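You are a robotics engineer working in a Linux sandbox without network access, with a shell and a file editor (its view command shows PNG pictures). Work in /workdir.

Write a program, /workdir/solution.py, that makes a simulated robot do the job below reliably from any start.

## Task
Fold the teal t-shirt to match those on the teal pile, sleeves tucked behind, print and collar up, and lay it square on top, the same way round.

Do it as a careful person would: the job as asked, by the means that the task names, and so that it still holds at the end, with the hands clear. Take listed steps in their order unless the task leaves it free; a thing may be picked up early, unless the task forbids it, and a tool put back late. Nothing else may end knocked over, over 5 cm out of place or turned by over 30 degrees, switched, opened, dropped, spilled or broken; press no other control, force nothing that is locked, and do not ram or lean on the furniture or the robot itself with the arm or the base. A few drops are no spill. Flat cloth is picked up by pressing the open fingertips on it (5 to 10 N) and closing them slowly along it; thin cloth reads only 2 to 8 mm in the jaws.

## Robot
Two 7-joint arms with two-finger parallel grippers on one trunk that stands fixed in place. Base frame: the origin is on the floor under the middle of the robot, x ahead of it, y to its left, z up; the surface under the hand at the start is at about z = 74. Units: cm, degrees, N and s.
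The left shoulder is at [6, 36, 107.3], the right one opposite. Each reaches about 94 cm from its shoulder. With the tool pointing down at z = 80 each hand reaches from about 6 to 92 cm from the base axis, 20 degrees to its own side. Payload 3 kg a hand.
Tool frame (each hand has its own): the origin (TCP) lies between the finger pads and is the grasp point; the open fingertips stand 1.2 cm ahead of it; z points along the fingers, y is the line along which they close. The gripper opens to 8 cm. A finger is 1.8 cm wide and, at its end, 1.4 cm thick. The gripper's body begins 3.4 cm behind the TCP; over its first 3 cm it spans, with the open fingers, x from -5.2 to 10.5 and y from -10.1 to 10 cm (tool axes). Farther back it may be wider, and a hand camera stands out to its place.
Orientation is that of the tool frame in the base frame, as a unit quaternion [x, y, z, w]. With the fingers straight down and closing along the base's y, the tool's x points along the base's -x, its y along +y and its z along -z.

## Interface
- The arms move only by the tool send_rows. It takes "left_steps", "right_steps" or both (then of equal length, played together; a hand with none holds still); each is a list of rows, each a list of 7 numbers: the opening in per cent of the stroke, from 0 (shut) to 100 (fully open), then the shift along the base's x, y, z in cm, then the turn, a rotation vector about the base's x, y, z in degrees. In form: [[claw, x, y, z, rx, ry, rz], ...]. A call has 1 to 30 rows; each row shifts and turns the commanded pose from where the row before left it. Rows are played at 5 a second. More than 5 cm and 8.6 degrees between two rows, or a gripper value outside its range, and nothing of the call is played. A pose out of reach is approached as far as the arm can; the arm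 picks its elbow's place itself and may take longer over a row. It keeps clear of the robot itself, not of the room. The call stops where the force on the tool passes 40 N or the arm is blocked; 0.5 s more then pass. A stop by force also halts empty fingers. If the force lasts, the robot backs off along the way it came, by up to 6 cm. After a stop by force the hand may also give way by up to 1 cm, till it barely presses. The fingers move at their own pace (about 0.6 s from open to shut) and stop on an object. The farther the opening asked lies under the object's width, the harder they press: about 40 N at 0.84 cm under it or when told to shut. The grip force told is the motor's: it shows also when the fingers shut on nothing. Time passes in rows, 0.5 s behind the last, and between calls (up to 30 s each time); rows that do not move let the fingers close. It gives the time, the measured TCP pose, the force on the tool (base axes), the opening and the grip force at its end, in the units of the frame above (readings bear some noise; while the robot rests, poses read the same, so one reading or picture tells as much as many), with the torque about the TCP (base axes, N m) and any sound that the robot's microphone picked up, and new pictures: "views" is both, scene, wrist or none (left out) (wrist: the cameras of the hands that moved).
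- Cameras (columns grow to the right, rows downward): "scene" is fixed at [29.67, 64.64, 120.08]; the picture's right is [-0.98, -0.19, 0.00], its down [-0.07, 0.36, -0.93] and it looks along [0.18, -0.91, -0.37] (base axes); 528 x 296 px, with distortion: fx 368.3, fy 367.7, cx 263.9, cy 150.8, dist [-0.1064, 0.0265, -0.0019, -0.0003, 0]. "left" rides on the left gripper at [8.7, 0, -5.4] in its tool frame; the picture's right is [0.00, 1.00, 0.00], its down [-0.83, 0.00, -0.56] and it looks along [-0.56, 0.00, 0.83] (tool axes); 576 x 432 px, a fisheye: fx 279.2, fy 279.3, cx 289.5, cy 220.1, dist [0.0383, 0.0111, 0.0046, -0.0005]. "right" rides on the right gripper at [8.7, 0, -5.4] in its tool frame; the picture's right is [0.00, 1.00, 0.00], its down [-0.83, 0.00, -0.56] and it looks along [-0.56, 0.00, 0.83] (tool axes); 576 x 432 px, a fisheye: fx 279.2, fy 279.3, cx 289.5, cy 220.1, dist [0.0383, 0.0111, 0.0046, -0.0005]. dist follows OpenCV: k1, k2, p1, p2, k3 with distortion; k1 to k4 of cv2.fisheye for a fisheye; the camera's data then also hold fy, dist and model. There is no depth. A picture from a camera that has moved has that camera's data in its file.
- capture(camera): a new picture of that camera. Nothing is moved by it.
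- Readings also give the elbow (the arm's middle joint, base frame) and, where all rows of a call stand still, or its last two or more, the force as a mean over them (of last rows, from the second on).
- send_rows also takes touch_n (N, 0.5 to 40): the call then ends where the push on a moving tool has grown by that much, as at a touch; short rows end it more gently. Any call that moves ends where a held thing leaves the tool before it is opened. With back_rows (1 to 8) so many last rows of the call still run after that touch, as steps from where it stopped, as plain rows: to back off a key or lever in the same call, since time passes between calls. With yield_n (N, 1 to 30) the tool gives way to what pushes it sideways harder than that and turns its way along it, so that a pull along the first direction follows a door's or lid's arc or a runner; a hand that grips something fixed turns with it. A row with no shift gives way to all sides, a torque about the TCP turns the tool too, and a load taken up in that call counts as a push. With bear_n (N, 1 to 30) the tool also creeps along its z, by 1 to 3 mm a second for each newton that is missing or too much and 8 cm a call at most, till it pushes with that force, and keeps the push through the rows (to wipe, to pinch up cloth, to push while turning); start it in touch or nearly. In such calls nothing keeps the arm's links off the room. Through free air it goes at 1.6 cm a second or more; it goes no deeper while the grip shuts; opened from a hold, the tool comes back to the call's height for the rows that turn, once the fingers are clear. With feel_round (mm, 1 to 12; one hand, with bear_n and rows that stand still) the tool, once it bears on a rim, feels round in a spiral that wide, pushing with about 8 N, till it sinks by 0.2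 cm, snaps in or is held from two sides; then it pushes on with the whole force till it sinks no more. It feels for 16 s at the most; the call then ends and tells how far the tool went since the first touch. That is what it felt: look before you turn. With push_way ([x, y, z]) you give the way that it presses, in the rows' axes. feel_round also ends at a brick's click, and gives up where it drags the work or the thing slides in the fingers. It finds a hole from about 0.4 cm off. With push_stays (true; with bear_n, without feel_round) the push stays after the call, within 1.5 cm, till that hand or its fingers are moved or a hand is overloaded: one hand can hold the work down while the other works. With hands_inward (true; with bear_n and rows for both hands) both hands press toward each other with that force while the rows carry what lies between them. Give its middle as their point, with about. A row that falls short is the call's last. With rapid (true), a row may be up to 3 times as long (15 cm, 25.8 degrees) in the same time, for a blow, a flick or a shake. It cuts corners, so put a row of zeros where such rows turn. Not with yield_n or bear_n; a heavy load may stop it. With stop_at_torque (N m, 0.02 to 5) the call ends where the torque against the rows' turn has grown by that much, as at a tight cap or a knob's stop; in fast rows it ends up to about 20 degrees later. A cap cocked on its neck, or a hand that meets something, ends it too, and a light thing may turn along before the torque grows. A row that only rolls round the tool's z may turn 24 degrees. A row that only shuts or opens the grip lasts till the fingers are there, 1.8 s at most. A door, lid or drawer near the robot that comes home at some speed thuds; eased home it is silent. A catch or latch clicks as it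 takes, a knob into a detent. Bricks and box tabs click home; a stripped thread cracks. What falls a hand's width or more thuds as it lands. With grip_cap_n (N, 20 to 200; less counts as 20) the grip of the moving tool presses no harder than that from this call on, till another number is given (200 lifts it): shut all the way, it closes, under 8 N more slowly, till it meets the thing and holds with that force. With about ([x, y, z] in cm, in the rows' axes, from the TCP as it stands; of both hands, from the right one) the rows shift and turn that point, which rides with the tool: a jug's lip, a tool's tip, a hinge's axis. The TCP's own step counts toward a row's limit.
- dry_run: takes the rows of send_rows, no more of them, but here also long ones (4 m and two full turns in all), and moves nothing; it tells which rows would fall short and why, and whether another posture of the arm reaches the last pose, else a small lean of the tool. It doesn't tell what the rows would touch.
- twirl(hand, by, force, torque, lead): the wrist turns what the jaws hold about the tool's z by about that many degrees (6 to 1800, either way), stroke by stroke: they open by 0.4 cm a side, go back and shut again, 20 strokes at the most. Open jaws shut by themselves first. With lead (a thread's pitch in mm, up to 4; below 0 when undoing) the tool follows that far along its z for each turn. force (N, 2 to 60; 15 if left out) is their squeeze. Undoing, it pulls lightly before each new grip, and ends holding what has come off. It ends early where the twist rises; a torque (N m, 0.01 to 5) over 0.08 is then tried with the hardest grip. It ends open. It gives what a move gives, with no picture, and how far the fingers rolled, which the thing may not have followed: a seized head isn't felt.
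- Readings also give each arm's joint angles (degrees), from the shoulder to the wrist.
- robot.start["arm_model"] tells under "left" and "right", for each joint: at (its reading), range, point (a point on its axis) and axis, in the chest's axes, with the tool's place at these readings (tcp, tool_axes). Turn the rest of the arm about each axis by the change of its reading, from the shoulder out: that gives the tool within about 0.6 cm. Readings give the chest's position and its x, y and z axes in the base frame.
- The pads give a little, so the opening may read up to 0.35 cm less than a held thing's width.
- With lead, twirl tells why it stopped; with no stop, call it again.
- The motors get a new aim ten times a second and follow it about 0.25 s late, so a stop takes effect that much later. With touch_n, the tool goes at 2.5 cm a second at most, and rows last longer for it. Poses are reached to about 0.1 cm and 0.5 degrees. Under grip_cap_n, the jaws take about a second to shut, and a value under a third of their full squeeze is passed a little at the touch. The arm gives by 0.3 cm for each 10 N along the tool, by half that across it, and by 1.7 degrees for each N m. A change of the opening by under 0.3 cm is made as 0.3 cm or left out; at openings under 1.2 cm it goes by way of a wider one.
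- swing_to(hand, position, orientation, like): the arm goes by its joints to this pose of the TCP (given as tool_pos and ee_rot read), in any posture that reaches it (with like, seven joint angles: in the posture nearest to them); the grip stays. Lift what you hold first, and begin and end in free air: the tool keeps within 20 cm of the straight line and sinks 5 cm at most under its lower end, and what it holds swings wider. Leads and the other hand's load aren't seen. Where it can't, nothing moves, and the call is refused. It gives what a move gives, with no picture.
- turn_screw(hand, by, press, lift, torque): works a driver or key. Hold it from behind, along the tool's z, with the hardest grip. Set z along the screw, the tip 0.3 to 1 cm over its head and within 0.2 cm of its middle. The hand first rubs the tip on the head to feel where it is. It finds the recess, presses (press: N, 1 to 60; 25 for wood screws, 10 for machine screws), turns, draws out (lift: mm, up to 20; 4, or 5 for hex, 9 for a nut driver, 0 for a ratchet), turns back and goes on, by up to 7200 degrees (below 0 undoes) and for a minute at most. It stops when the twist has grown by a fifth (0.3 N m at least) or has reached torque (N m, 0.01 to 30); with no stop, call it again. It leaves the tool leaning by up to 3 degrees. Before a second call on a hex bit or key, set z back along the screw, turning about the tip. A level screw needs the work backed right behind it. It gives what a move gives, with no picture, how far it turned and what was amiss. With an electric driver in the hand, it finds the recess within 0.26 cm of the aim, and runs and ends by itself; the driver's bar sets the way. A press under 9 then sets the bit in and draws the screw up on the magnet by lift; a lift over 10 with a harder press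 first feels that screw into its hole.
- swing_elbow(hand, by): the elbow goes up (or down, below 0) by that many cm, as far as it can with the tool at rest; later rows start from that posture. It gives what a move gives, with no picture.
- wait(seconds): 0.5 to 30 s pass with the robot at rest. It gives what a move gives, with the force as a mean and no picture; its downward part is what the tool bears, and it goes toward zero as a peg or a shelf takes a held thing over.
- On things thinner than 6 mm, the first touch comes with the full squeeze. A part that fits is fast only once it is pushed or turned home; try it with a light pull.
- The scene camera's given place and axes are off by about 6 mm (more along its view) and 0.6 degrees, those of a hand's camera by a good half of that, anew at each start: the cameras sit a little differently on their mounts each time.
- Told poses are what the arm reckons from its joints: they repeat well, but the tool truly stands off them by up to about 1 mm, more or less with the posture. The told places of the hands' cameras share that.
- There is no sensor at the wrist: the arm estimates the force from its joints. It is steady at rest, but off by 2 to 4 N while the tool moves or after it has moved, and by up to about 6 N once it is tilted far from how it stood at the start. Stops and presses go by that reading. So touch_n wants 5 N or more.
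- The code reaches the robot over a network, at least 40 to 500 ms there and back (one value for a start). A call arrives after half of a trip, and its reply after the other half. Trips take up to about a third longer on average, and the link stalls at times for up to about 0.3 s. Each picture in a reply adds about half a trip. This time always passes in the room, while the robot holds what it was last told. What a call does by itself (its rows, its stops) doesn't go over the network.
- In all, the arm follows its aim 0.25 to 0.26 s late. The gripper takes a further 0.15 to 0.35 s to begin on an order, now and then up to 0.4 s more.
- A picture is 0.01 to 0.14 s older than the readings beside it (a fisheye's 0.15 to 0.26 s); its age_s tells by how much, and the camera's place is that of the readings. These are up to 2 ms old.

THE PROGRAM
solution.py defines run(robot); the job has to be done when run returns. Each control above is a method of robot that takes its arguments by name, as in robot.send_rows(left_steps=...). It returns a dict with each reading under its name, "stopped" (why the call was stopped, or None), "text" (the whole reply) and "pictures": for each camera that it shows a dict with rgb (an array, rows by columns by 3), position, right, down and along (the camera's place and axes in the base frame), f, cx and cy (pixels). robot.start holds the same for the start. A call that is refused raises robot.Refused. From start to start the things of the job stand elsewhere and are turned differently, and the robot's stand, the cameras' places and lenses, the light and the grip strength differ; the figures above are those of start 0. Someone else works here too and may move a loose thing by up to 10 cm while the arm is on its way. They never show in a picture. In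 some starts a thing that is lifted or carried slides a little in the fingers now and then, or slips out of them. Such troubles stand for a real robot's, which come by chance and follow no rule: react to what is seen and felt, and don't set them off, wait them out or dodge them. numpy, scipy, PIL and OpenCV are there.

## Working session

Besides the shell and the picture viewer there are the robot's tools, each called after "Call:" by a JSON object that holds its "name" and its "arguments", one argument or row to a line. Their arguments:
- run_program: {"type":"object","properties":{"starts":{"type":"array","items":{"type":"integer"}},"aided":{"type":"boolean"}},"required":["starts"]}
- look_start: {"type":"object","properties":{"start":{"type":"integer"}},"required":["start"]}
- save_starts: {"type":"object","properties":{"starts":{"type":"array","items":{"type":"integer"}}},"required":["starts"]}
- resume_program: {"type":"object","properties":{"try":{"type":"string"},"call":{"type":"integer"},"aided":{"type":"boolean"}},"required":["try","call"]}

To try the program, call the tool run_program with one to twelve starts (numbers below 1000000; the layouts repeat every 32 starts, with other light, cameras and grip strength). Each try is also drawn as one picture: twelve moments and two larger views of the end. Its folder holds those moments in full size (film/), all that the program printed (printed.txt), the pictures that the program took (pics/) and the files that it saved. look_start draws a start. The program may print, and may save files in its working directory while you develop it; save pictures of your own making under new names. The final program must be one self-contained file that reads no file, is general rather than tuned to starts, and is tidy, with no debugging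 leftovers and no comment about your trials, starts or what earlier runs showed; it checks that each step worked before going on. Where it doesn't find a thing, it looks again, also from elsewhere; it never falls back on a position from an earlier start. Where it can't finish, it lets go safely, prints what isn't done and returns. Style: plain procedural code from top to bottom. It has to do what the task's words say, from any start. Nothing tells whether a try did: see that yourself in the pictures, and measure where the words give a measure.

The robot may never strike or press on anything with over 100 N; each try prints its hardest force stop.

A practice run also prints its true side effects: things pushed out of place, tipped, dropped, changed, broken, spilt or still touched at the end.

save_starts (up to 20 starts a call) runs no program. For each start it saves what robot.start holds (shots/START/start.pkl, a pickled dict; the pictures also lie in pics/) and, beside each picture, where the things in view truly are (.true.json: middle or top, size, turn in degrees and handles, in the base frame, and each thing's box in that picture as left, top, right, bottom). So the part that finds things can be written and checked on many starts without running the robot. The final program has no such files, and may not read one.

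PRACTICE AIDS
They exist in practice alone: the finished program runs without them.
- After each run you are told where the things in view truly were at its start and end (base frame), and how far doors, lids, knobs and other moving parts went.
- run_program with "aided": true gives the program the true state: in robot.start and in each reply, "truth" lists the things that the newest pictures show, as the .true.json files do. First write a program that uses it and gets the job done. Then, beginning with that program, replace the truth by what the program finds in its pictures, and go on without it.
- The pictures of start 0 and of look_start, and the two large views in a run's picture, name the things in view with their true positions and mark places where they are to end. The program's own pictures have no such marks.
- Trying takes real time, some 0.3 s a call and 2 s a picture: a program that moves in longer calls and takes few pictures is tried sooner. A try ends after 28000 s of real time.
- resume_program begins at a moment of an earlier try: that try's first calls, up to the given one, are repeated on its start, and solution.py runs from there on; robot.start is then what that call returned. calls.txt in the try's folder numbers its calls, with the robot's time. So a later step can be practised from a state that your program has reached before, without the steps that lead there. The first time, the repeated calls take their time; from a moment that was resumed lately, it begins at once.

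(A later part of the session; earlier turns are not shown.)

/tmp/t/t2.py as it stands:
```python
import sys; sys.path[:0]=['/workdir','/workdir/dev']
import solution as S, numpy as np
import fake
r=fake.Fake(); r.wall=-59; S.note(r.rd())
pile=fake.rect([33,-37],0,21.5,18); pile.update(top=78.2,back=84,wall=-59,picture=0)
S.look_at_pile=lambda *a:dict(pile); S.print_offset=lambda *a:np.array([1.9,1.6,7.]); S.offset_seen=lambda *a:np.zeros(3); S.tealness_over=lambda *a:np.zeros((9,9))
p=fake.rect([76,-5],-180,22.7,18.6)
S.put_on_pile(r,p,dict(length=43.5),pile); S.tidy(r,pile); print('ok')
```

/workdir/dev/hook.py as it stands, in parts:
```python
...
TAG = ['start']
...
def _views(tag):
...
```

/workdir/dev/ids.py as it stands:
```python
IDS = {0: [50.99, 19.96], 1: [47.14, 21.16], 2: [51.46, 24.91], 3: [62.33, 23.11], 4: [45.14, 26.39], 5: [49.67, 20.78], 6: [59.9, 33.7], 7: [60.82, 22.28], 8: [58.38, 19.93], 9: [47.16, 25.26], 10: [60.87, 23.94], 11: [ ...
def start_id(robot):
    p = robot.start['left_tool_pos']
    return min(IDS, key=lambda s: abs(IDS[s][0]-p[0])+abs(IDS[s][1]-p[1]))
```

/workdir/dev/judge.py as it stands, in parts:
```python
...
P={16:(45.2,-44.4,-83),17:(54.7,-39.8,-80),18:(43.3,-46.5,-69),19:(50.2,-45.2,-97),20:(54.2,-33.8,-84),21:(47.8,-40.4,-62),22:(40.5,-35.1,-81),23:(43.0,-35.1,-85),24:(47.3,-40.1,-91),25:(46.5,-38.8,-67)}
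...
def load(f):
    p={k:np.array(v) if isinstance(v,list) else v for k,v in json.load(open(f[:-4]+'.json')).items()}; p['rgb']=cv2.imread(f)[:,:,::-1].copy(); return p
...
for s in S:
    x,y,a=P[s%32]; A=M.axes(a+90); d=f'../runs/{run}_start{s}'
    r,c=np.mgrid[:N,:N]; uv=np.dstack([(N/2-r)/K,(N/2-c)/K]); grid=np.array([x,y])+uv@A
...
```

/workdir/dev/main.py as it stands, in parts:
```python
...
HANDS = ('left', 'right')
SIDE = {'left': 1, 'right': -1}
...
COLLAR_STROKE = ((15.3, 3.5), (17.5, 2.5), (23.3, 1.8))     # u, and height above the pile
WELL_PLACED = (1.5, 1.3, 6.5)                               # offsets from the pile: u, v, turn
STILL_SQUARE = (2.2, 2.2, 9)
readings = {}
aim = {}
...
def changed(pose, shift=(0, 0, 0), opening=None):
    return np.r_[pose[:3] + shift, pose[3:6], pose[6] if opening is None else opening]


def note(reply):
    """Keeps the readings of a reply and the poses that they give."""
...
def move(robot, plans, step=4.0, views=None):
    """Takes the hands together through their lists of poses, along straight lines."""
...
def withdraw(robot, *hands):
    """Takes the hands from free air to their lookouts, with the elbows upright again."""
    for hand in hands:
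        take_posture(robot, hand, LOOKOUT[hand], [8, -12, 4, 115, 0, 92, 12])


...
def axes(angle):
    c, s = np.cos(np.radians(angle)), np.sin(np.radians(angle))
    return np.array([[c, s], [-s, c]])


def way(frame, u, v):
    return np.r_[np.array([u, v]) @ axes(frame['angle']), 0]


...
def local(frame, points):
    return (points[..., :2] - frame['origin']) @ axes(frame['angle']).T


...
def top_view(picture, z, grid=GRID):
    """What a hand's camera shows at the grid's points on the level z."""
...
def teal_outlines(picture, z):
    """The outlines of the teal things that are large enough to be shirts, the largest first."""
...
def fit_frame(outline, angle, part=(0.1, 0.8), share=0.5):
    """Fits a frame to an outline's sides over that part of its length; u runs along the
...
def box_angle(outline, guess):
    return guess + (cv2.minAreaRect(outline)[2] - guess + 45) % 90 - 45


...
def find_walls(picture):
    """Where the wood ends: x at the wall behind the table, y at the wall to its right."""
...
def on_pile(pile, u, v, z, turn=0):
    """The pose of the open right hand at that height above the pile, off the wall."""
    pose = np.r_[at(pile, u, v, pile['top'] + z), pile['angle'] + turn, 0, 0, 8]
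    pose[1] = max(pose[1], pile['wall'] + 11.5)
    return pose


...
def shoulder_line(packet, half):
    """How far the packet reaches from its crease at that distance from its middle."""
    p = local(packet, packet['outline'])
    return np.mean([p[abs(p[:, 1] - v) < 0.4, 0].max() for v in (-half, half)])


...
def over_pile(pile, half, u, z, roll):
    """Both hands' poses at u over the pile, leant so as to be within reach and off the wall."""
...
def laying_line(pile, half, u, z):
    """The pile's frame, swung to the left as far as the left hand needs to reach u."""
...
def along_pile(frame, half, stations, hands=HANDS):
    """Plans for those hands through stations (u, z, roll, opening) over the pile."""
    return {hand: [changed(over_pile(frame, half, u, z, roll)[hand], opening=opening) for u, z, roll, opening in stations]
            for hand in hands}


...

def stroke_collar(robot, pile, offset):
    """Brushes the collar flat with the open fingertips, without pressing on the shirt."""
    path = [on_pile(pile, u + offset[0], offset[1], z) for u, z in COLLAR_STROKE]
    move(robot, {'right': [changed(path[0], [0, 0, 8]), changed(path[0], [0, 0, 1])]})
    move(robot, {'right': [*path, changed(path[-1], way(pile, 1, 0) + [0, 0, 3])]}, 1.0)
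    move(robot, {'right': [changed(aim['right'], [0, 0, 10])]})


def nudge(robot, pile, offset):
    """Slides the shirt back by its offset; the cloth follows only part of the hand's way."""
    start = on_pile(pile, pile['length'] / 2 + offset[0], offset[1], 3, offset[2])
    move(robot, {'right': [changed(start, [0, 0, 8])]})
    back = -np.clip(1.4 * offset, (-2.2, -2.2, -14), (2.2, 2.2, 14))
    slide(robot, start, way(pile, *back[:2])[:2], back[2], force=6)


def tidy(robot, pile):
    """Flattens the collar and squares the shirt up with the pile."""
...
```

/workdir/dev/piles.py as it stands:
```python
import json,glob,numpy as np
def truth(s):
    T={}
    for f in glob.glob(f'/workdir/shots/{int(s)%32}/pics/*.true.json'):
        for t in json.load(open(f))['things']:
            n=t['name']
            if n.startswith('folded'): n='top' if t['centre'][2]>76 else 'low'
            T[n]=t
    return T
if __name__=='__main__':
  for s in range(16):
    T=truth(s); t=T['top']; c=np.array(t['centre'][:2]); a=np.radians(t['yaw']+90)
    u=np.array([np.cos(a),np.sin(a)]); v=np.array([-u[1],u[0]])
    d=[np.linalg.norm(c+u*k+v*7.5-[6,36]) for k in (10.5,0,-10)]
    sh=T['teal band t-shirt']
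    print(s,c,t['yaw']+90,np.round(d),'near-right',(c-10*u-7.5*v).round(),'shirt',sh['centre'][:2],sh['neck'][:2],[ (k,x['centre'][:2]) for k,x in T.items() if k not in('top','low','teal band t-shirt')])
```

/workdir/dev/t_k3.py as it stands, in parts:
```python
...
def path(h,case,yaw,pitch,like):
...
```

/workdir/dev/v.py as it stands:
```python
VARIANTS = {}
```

```bash
cd /workdir/dev; echo '{"26":[51.4,-44.5,-77],"27":[42.8,-38.2,-62],"28":[48.1,-39.4,-62],"29":[50.0,-45.9,-111],"30":[40.1,-34.9,-84],"31":[40.3,-41.2,-79]}' > piles_more.json; python judge.py 028 26 27 28 29 30 31 104729 250013 377777 512345 731006 999331
```

```text
26 pile u -11.0..10.4 v -8.9..8.8 | end u -11.2..10.8 v -9.2..9.5 
27 pile u -10.8..10.6 v -8.9..9.1 | end u -10.6..12.8 v -9.6..9.3 Not done, the shirt does not lie folded on the pile: the shirt does not lie square on the pile

28 pile u -10.8..10.6 v -9.0..9.1 | end u -11.1..12.0 v -9.5..9.6 
29 pile u -10.5..10.3 v -8.7..8.8 | end u -10.2..11.9 v -9.2..8.6 
30 pile u -10.8..10.7 v -8.2..9.8 | end u -10.6..11.9 v -7.8..10.5 
31 pile u -10.1..11.1 v -9.0..8.8 | end u -9.8..12.5 v -9.2..9.8 
104729 pile u -10.3..10.9 v -8.8..9.3 | end u -10.8..11.6 v -9.3..9.8 
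250013 pile u -10.8..10.8 v -9.2..8.9 | end u -10.6..11.1 v -10.3..8.3 
377777 pile u -10.8..16.0 v -8.8..16.0 | end u -10.5..10.4 v -9.7..10.0 
512345 pile u -10.8..10.7 v -8.8..9.4 | end u -10.5..12.0 v -9.1..9.3 
731006 pile u -10.8..10.6 v -8.9..9.3 | end u -11.4..10.8 v -9.3..9.6 
999331 pile u -10.9..10.3 v -9.3..8.6 | end u -10.8..11.0 v -10.3..8.7 
```

View /workdir/pics/m.png

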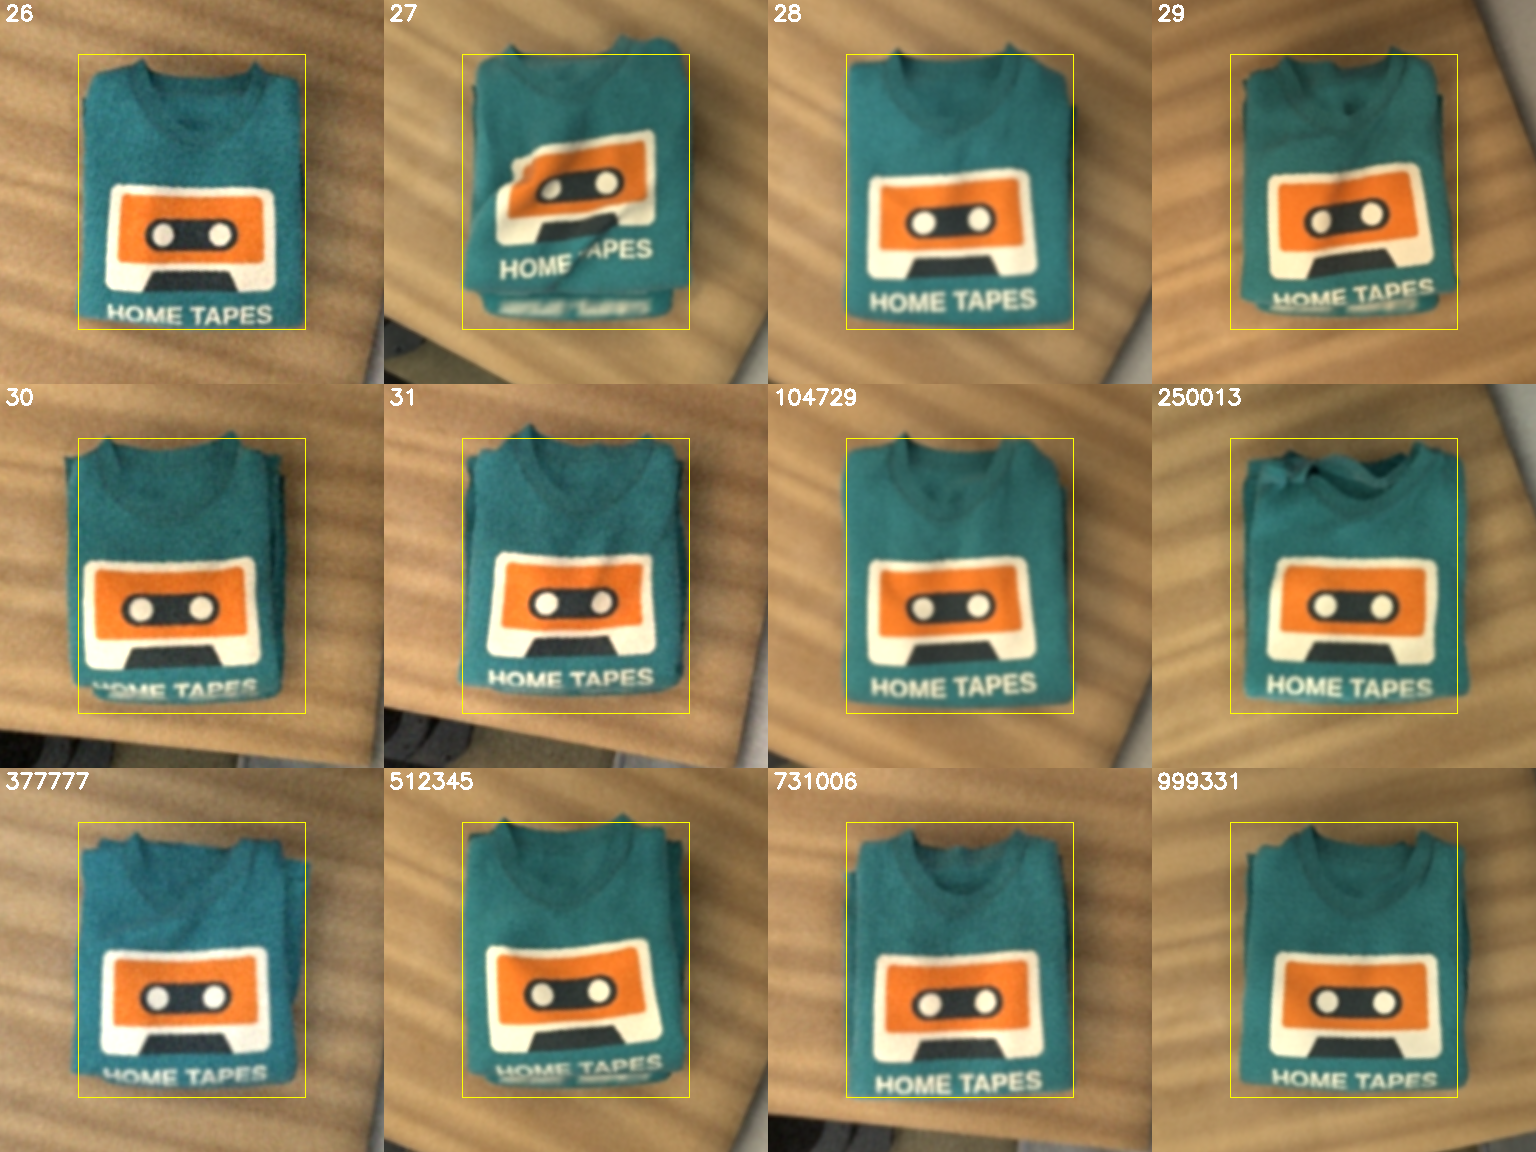

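```bash
cd /workdir/dev; ls ../runs/028_start27/pics | grep png | tr '\n' ' '; echo; ls ../runs/028_start250013/pics | grep png | tr '\n' ' '; echo; cat > seq.py <<'P'
# all ortho views of the late pictures of one unaided run
import sys,glob,json,cv2,numpy as np
import main as M
src=open('judge.py').read().split("run,S=")[0]; exec(src)
rows=[]
for arg in sys.argv[1:]:
    run,s=arg.split(':'); s=int(s); x,y,a=P[s%32]; A=M.axes(a+90); d=f'../runs/{run}_start{s}'
    K=11;N=320; r,c=np.mgrid[:N,:N]; uv=np.dstack([(N/2-r)/K,(N/2-c)/K]); grid=np.array([x,y])+uv@A
    fs=sorted(glob.glob(d+'/pics/*.png')); last_left=max(i for i,f in enumerate(fs) if 'left' in f)
    tiles=[]
    lefts=[f for f in fs if 'left' in f]
    p=load(lefts[-4]); g=np.array([66,max(-6,y+32)])+uv@M.axes(180); 
    for f,z,gr in [(lefts[-4],75.2,g)]+[(f,79.6,grid) for f in fs[last_left+2:]]:
        im=M.top_view(load(f),z,gr); im=np.clip(im*min(2.2,150/np.median(im.max(-1))),0,255).astype('u1')[:,:,::-1].copy()
        if z>76: cv2.rectangle(im,(int(N/2-9.45*K),int(N/2-11.45*K)),(int(N/2+9.45*K),int(N/2+11.45*K)),(0,255,255),1)
        cv2.putText(im,'%d %s'%(s,f.split('/')[-1][:3]),(5,20),0,0.6,(255,255,255),2); tiles.append(im)
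    rows.append(np.hstack((tiles+[tiles[0]*0]*6)[:6]))
cv2.imwrite('/workdir/pics/m.png',np.vstack(rows))
P
python seq.py 028:27 028:250013 028:29 027:21
```

```text
000_left.png 000_right.png 000_scene.png 001_left.png 001_right.png 002_right.png 003_right.png 010_left.png 011_left.png 011_right.png 020_left.png 021_left.png 021_right.png 030_left.png 034_left.png 034_right.png 047_left.png 057_left.png 058_right.png 062_left.png 062_right.png 067_left.png 067_right.png 071_left.png 071_right.png 079_right.png 084_right.png 091_right.png 098_right.png 
000_left.png 000_right.png 000_scene.png 001_left.png 001_right.png 002_right.png 003_right.png 010_left.png 011_left.png 011_right.png 020_left.png 021_left.png 021_right.png 030_left.png 034_left.png 034_right.png 046_left.png 056_left.png 058_right.png 062_left.png 062_right.png 066_left.png 066_right.png 068_left.png 068_right.png 081_right.png 086_right.png 
```

View /workdir/pics/m.png

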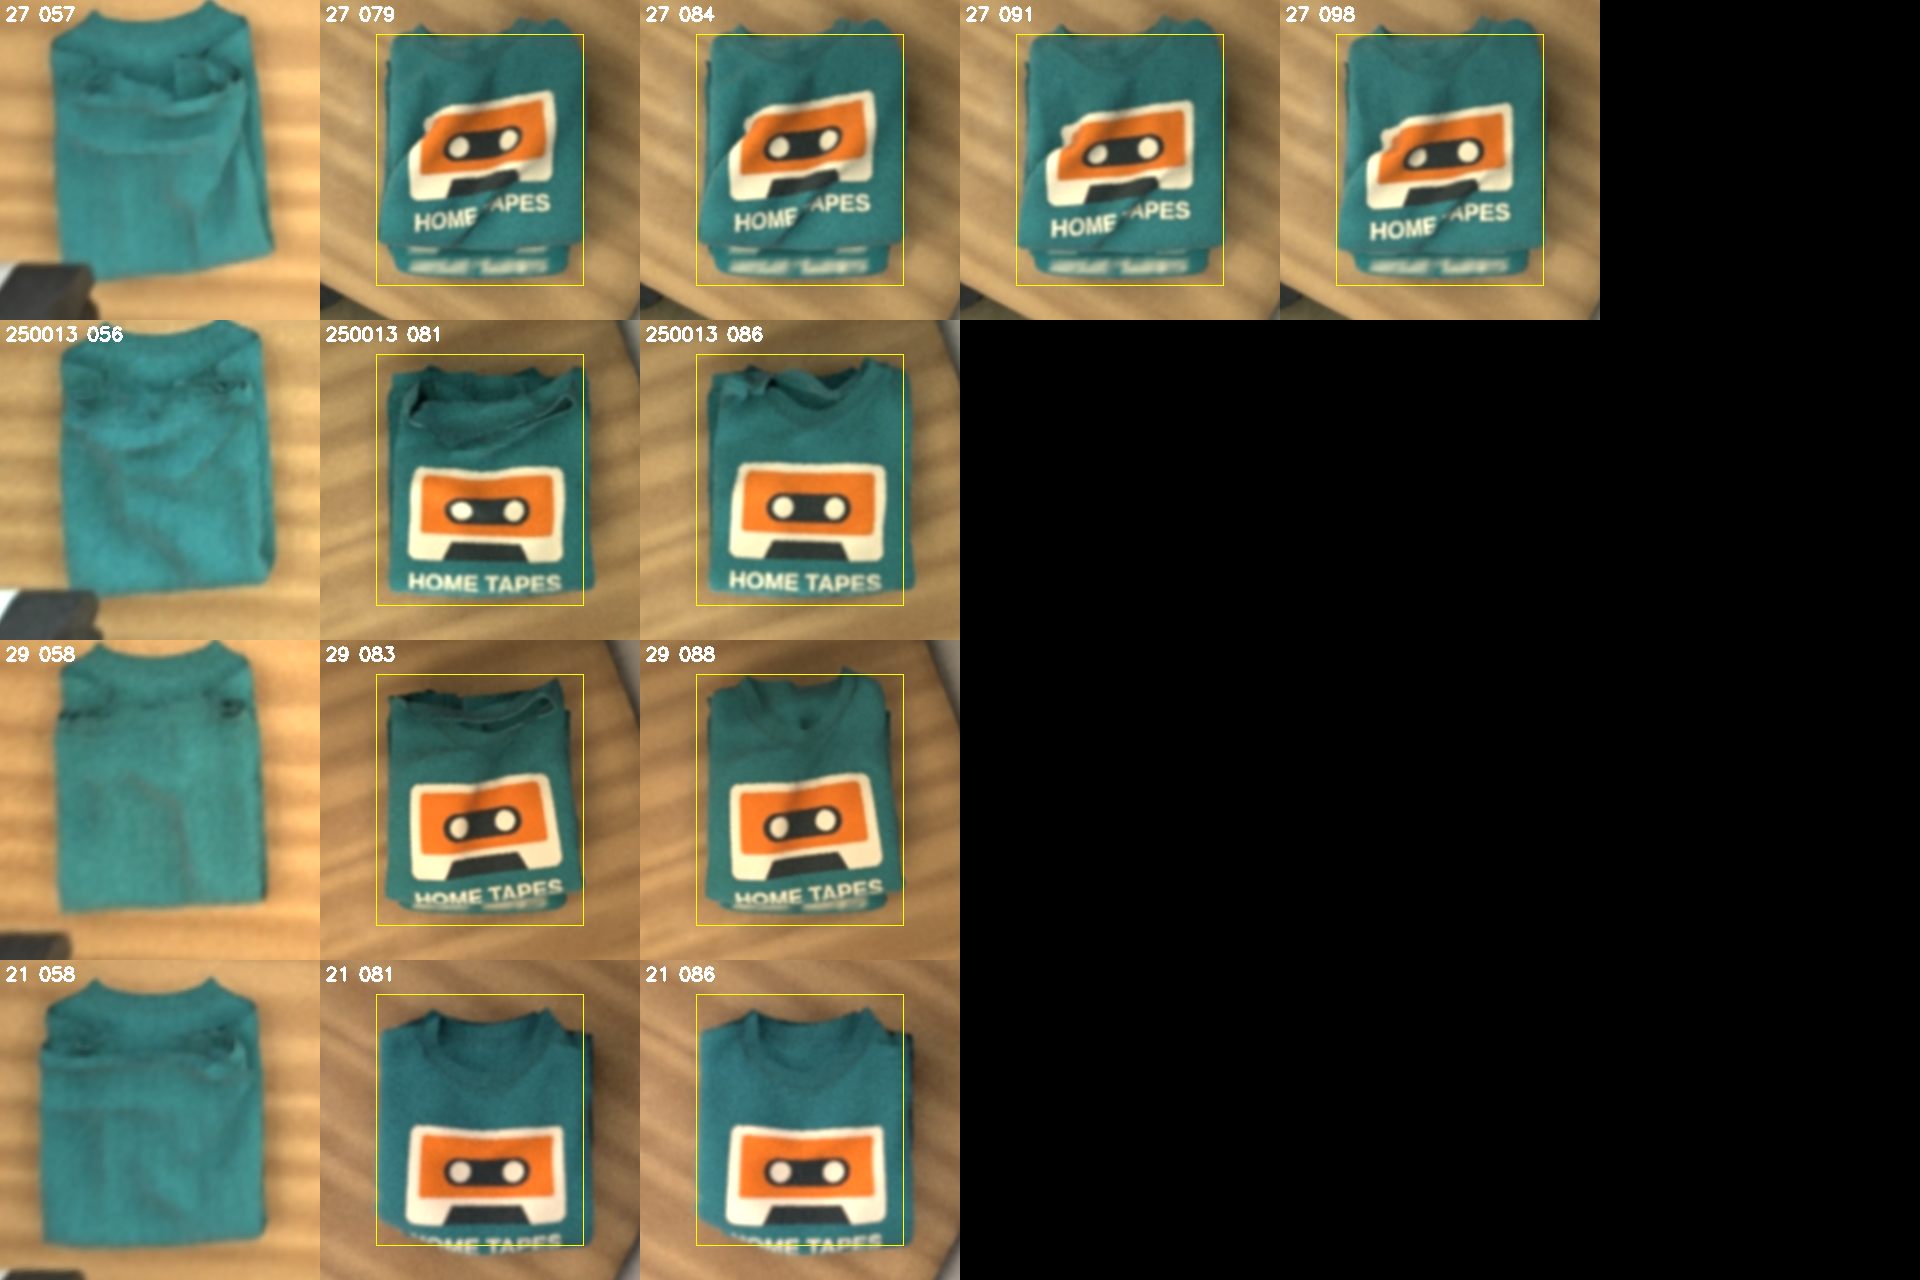

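```bash
cd /workdir/runs/028_start27; python - <<'P'
import cv2,numpy as np
n=['030_left','047_left','057_left','062_left','062_right','067_left','067_right','071_left','071_right']
t=[cv2.putText(cv2.convertScaleAbs(cv2.imread('pics/%s.png'%k),alpha=1.5),k,(150,25),0,0.8,(255,255,255),2) for k in n]
cv2.imwrite('/workdir/pics/m.png',np.vstack([np.hstack(t[i:i+3]) for i in (0,3,6)]))
P
sed -n 34,62p calls.txt | tr '\n' ';'; ls film
```

```text
34 115.8 s swing_to;35 117.3 s send_rows;36 119.3 s send_rows;37 125.6 s send_rows;38 127.2 s send_rows;39 129.6 s swing_to;40 131.8 s send_rows;41 133.7 s send_rows;42 136.9 s swing_to;43 139.6 s swing_to;44 141.5 s send_rows;45 142.8 s send_rows;46 149.1 s send_rows;47 152.3 s send_rows;48 155.0 s send_rows;49 162.3 s send_rows;50 164.1 s send_rows;51 169.4 s send_rows;52 170.3 s send_rows;53 174.3 s send_rows;54 176.4 s send_rows;55 178.8 s swing_to;56 180.8 s swing_to;57 182.6 s send_rows;58 185.0 s send_rows;59 188.6 s send_rows;60 189.8 s send_rows;61 192.2 s send_rows;62 194.4 s send_rows;00_0s.png
01_16s.png
02_41s.png
03_52s.png
04_73s.png
05_87s.png
06_108s.png
07_126s.png
08_149s.png
09_174s.png
10_206s.png
11_222s.png
```

View /workdir/pics/m.png

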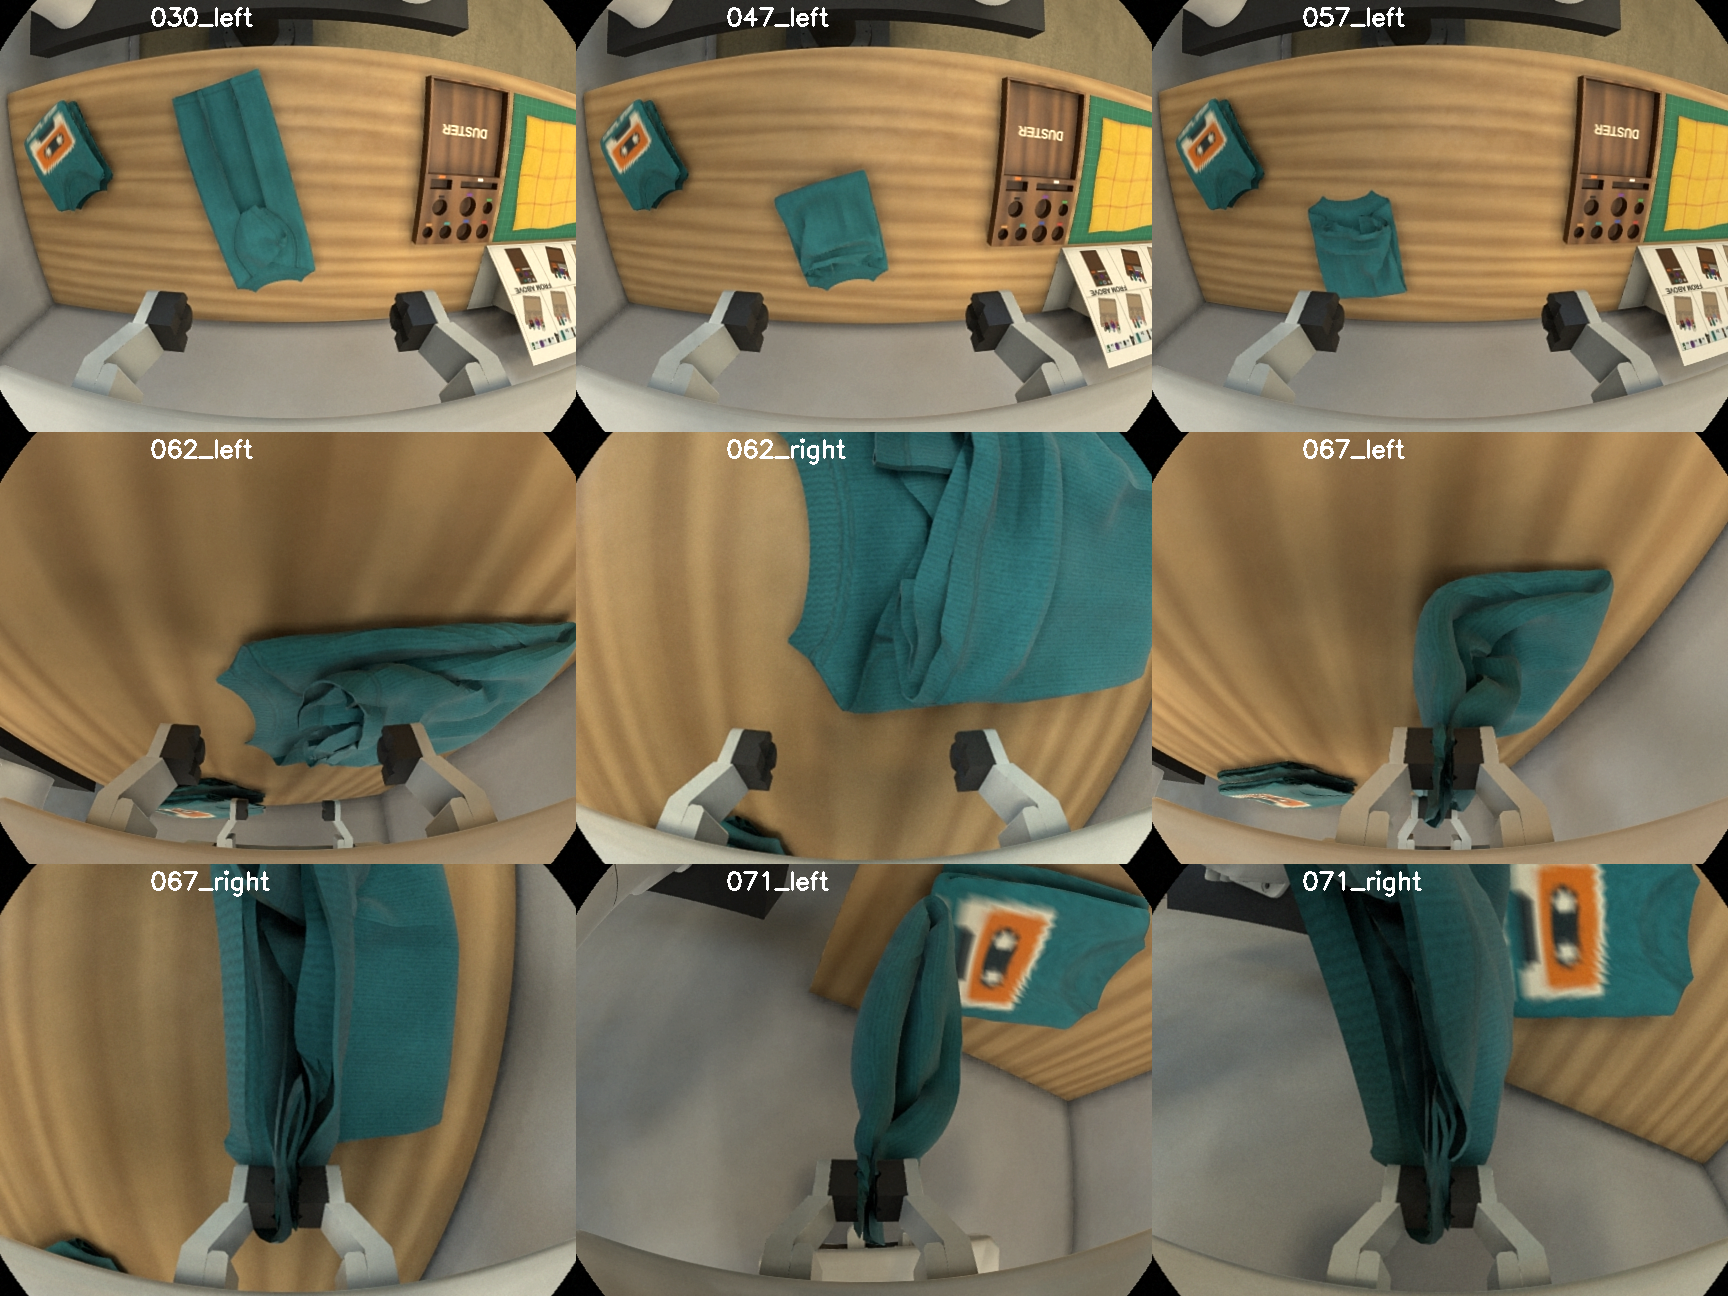

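```bash
cd /workdir/dev; sed -n 48,66p ../runs/028_start250013/calls.txt | tr '\n' ';'; echo; grep -l "runs/" e*.py x*.py | head; cat > x3.py <<'P'

def _load(f):
    p = {k: np.array(v) if isinstance(v, list) else v for k, v in json.load(open(f + '.json')).items()}; p['rgb'] = cv2.imread(f + '.png')[:, :, ::-1].copy(); return p
def _pile(d, n, wall):
    p = _load(d + n); o = sorted(teal_outlines(p, 77.35), key=lambda o: o[:, 1].mean())[0]; h = cv2.convexHull(o)[:, 0]
    return dict(fit_frame(h, box_angle(h, 0)), picture=p, top=78.15, wall=wall, back=84)
P
python - <<'P'
import json,numpy as np,cv2
exec(open('main.py').read()); exec(open('x3.py').read())
for s,n,m in ((27,'058_right','057_left'),(250013,'058_right','056_left'),(29,'060_right','058_left')):
    d='../runs/028_start%d/pics/'%s
    import os
    if not os.path.exists(d+n+'.png'): print(sorted(os.listdir(d))); continue
    w=find_walls(_load(d+'001_right')); p=_pile(d,n,w[1])
    o=[o for o in teal_outlines(_load(d+m),75.2) if o[:,1].mean()>-22][0]; k=fit_frame(o,box_angle(o,-180))
    half=max(6.9,k['width']/2-2.3); end=shoulder_line(k,half)
    print(s,w,{a:np.round(b,1) for a,b in p.items() if a in('origin','angle','length','width')},'packet',round(k['length'],1),round(k['width'],1),round(end,1))
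    for dep in (6.5,):
        first=0.3+(p['length']-k['length'])/2; last=first+end-dep+0.3
        line=laying_line(p,half,last+1,81.05); print(' swing',line['angle']-p['angle'],'last',last)
        for u in (last,last+dep+1.5): print('  ',over_pile(line,half,u,81.05,0)['left'].round(1),over_pile(p,half,u,81.05,0)['right'].round(1))
P
```

```text
48 168.7 s send_rows;49 174.2 s send_rows;50 175.0 s send_rows;51 179.3 s send_rows;52 181.5 s send_rows;53 182.9 s send_rows;54 186.9 s send_rows;55 188.9 s send_rows;56 191.9 s swing_to;57 194.6 s swing_to;58 196.8 s send_rows;59 199.4 s send_rows;60 202.8 s send_rows;61 204.0 s send_rows;62 206.2 s send_rows;
27 (np.float64(83.90000000000018), np.float64(-59.64999999999938)) {'origin': array([ 33.1, -43. ]), 'angle': np.float64(27.3), 'width': np.float64(17.9), 'length': np.float64(21.4)} packet 24.0 18.6 22.9
 swing 0.0 last 15.668603010034246
   [ 43.9 -29.6  81.  -62.7 -18.    0.    0. ] [ 50.3 -42.1  81.  -62.7  15.    0.    0. ]
   [ 51.  -26.   81.  -62.7 -18.    0.    0. ] [ 57.4 -38.4  81.  -62.7  15.    0.    0. ]
250013 (np.float64(84.20000000000019), np.float64(-65.19999999999959)) {'origin': array([ 39.7, -42.1]), 'angle': np.float64(-21.2), 'width': np.float64(18.0), 'length': np.float64(21.9)} packet 24.6 18.6 23.4
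 swing 14.0 last 16.09760852109363
   [ 56.2 -38.3  81.  -97.2 -40.1  16.    0. ] [  52.1  -54.5   81.  -111.2    5.2    0.     0. ]
   [ 64.2 -34.2  81.  -97.2 -40.2  25.    0. ] [ 59.6 -57.3  81.  -99.3   0.    0.    0. ]
29 (np.float64(83.15000000000018), np.float64(-63.699999999999534)) {'origin': array([ 39.6, -42.4]), 'angle': np.float64(-21.3), 'width': np.float64(17.4), 'length': np.float64(21.2)} packet 23.6 18.3 22.7
 swing 14.0 last 15.585897493519656
   [ 55.6 -38.8  81.  -97.3 -40.3  16.    0. ] [  51.6  -54.5   81.  -105.8    0.5    0.     0. ]
   [ 63.5 -34.6  81.  -97.3 -40.3  25.    0. ] [ 59.  -57.5  81.  -91.2   0.    0.    0. ]
```

```bash
cd /workdir/dev; python - <<'P'
s=open('main.py').read()
i=s.index('def stroke_collar('); j=s.index('def nudge(')
s=s[:i]+'''def stroke_collar(robot, pile, offset):
    """Brushes collar and shoulders flat with the open fingertips, without pressing on the shirt."""
    for v in STROKES:
        path = [on_pile(pile, u + offset[0], v + offset[1], z) for u, z in COLLAR_STROKE]
        move(robot, {'right': [changed(path[0], [0, 0, 6]), changed(path[0], [0, 0, 1])]})
        move(robot, {'right': [*path, changed(path[-1], way(pile, 1, 0) + [0, 0, 3])]}, step=1)
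        move(robot, {'right': [changed(aim['right'], [0, 0, 5])]})


'''+s[j:]
s=s.replace("WELL_PLACED = ","STROKES = (-2.3, 2.3)\nWELL_PLACED = ")
open('main.py','w').write(s)
P
cat > x4.py <<'P'

def EXPERIMENT(robot):
    note(robot.start)
    if robot.start['right_tool_pos'][2] > 100:
        for h in HANDS: aim[h][6] = 8
        pile = _pile('/workdir/runs/028_start250013/pics/', '058_right', -65.2)
        tidy(robot, pile)
        return
    pile = _pile('/workdir/runs/028_start27/pics/', '058_right', -59.65)
    for h in HANDS: aim[h][6] = 0
    (ul, vl), (ur, vr) = local(pile, aim['left']), local(pile, aim['right'])
    print(ul, vl, ur, vr, aim, readings['left_grip_width'], readings['right_grip_width'])
    u, half, z, depth = (ul + ur) / 2, (vl - vr) / 2, aim['left'][2], 6.6
    TAG[0] = 'rel'
    move(robot, along_pile(pile, half, [(u, z, 0, 0)]), step=0.6, views='both')
    st = [(0, 0, 2.6), (0.3, 0, 2.6), (0.6, 0, 4), (1.2, 0, 4), (1.8, 0, 4), (4.5, 0, 4), (depth + 1.5, 0, 4), (depth + 1.8, 3, 4)]
    for part in (st[:5], st[5:6], st[6:]):
        move(robot, along_pile(pile, half, [(u + on, z + up, 0, o) for on, up, o in part]), step=1, views='both')
    move(robot, {hand: [changed(aim[hand], [-3, 2, 8], 8), changed(aim[hand], [-6, 14 + 6 * SIDE[hand], 16], 8)] for hand in HANDS})
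    withdraw(robot, 'left', 'right')
    _views('laid')(robot, pile)
P
cat main.py ids.py v.py hook.py x3.py x4.py > ../solution.py; cd /tmp/t; timeout 200 python t2.py
```

```text
ok
```

Call:
{"name": "resume_program", "arguments": {
  "try": "028_start250013",
  "call": 57,
  "aided": true
}}

```text
start 250013: the program ran to its end; ended at 241 s after 16 calls; force stops 0; side effects: none; picture: runs/029_start250013/film.png
truly, at the start (base frame, cm): teal band t-shirt middle [53.3, -0.4, 74.2], its own corners (two of the hem, then the upper outer ends) [[34.4, -21.8, 74.2], [27.0, 10.6, 74.2], [58.9, 26.7, 74.3], [70.1, -22.5, 74.3]], the middle of its top edge [73.1, 4.1, 74.2], 100% lying open; folded teal t-shirt middle [50.0, -45.9, 77.1], turned -111.0 degrees; folded teal t-shirt middle [50.9, -45.5, 75.0], turned -114.0 degrees; cleaning caddy middle [45.5, 44.0, 75.3], turned -90.0 degrees
truly, at the end (base frame, cm): teal band t-shirt middle [49.7, -46.5, 79.3], its own corners (two of the hem, then the upper outer ends) [[59.8, -47.8, 79.3], [56.7, -52.7, 79.4], [53.2, -42.3, 79.5], [51.5, -52.3, 79.0]], the middle of its top edge [59.3, -51.3, 78.9], 26% lying open; folded teal t-shirt middle [50.0, -45.9, 77.1], turned -111.0 degrees; folded teal t-shirt middle [50.9, -45.5, 75.0], turned -114.0 degrees
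```

Call:
{"name": "resume_program", "arguments": {
  "try": "028_start27",
  "call": 51,
  "aided": true
}}

```text
start 27: the program ran to its end; ended at 196 s after 11 calls; force stops 0; side effects: none; picture: runs/030_start27/film.png
truly, at the start (base frame, cm): teal band t-shirt middle [53.6, 4.0, 74.2], its own corners (two of the hem, then the upper outer ends) [[35.7, -18.2, 74.2], [26.8, 13.9, 74.2], [58.0, 31.3, 74.3], [71.4, -17.3, 74.3]], the middle of its top edge [73.1, 9.3, 74.2], 100% lying open; folded teal t-shirt middle [42.8, -38.2, 77.1], turned -62.0 degrees; folded teal t-shirt middle [43.4, -37.7, 75.0], turned -65.0 degrees; cleaning caddy middle [45.6, 49.0, 75.3], turned -90.0 degrees
truly, at the end (base frame, cm): teal band t-shirt middle [44.7, -37.6, 79.4], its own corners (two of the hem, then the upper outer ends) [[50.8, -31.5, 79.0], [52.1, -37.2, 79.0], [47.1, -32.0, 79.6], [46.9, -42.3, 79.1]], the middle of its top edge [53.5, -31.4, 75.5], 26% lying open; folded teal t-shirt middle [42.8, -38.1, 77.1], turned -62.0 degrees; folded teal t-shirt middle [43.4, -37.7, 75.0], turned -65.0 degrees
15.62463204574485 6.889051241659989 15.626328624644554 -6.980989429233016 {'left': array([ 43.87249657, -29.76086681,  81.37948604, -63.03017386,
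       -18.11529364,   0.17578703,   0.        ]), 'right': array([ 50.23540013, -42.08529335,  81.32085069, -62.7165657 ,
        14.9924306 ,  -0.12364458,   0.        ])} 0.65 0.78
```

```bash
cd /workdir/runs; ls 029_start250013/*.png 030_start27/*.png | tr '\n' ' '; python - <<'P'
import cv2,numpy as np,glob
def T(f): return cv2.resize(cv2.putText(cv2.convertScaleAbs(cv2.imread(f),alpha=1.5),f.split('/')[-1][:-4],(130,25),0,0.8,(255,255,255),2),(480,360))
a=sorted(glob.glob('030_start27/p*_rel_left.png')); b=sorted(glob.glob('030_start27/p*_rel_right.png'))
c=sorted(glob.glob('030_start27/p*_laid_*.png'))+sorted(glob.glob('029_start250013/p*_done_*.png'))
cv2.imwrite('/workdir/pics/m.png',np.vstack([np.hstack([T(f) for f in r[:4]]) for r in (a,b,c)]))
import json
for l in open('030_start27/truth.txt'): print(l[:330].strip())
P
```

```text
029_start250013/film.png 029_start250013/p001_laid_right.png 029_start250013/p003_laid_left.png 029_start250013/p005_smooth_right.png 029_start250013/p012_smooth_right.png 029_start250013/p013_done_right.png 029_start250013/p015_done_left.png 030_start27/film.png 030_start27/p001_rel_left.png 030_start27/p001_rel_right.png 030_start27/p001_rel_scene.png 030_start27/p002_rel_left.png 030_start27/p002_rel_right.png 030_start27/p002_rel_scene.png 030_start27/p003_rel_left.png 030_start27/p003_rel_right.png 030_start27/p003_rel_scene.png 030_start27/p004_rel_left.png 030_start27/p004_rel_right.png 030_start27/p004_rel_scene.png 030_start27/p008_laid_right.png 030_start27/p010_laid_left.png [1, "rel", {"name": "teal band t-shirt", "centre": [42.2, -38.7, 79.8], "corners": [[30.5, -33.6, 78.7], [37.8, -51.0, 79.6], [51.6, -43.9, 79.7], [43.3, -28.2, 81.8]], "top_z": 84.1, "own_corners": [[45.5, -34.0, 83.9], [48.8, -39.3, 82.9], [42.1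, -33.3, 79.8], [46.7, -42.3, 78.9]], "lies_open": 0.21, "neck": [45.8, -37.0, 81.4
[2, "rel", {"name": "teal band t-shirt", "centre": [42.5, -38.6, 79.5], "corners": [[30.4, -33.6, 78.7], [37.8, -51.0, 79.4], [54.9, -41.8, 78.8], [47.0, -26.2, 79.6]], "top_z": 83.1, "own_corners": [[50.7, -31.5, 79.5], [52.0, -37.3, 79.7], [42.2, -33.4, 80.2], [46.7, -42.3, 79.0]], "lies_open": 0.25, "neck": [46.3, -37.2, 80.9
[3, "rel", {"name": "teal band t-shirt", "centre": [43.0, -38.4, 79.6], "corners": [[30.7, -33.6, 79.7], [38.7, -50.7, 78.6], [54.9, -41.8, 78.8], [47.0, -26.2, 79.3]], "top_z": 83.0, "own_corners": [[50.8, -31.5, 79.3], [52.0, -37.3, 79.6], [42.7, -33.1, 80.1], [46.8, -42.3, 79.1]], "lies_open": 0.25, "neck": [48.6, -36.1, 81.9
[4, "rel", {"name": "teal band t-shirt", "centre": [44.7, -37.9, 80.1], "corners": [[33.4, -33.2, 81.1], [40.4, -49.9, 79.5], [57.9, -40.6, 84.2], [47.0, -26.1, 79.3]], "top_z": 86.0, "own_corners": [[50.8, -31.6, 79.3], [52.1, -37.2, 79.3], [45.5, -33.1, 79.9], [46.9, -42.3, 79.1]], "lies_open": 0.24, "neck": [51.5, -34.9, 83.9
[8, "laid", {"name": "teal band t-shirt", "centre": [44.7, -37.6, 79.4], "corners": [[32.9, -33.1, 80.4], [40.5, -49.8, 79.5], [58.8, -39.2, 75.6], [49.2, -25.5, 78.5]], "top_z": 83.1, "own_corners": [[50.8, -31.5, 79.0], [52.1, -37.2, 79.0], [47.1, -32.0, 79.6], [46.9, -42.3, 79.1]], "lies_open": 0.26, "neck": [53.5, -31.4, 75.
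[10, "laid", {"name": "teal band t-shirt", "centre": [44.7, -37.6, 79.4], "corners": [[32.9, -33.1, 80.4], [40.5, -49.8, 79.5], [58.8, -39.2, 75.6], [49.2, -25.5, 78.5]], "top_z": 83.1, "own_corners": [[50.8, -31.5, 79.0], [52.1, -37.2, 79.0], [47.1, -32.0, 79.6], [46.9, -42.3, 79.1]], "lies_open": 0.26, "neck": [53.5, -31.4, 75
```

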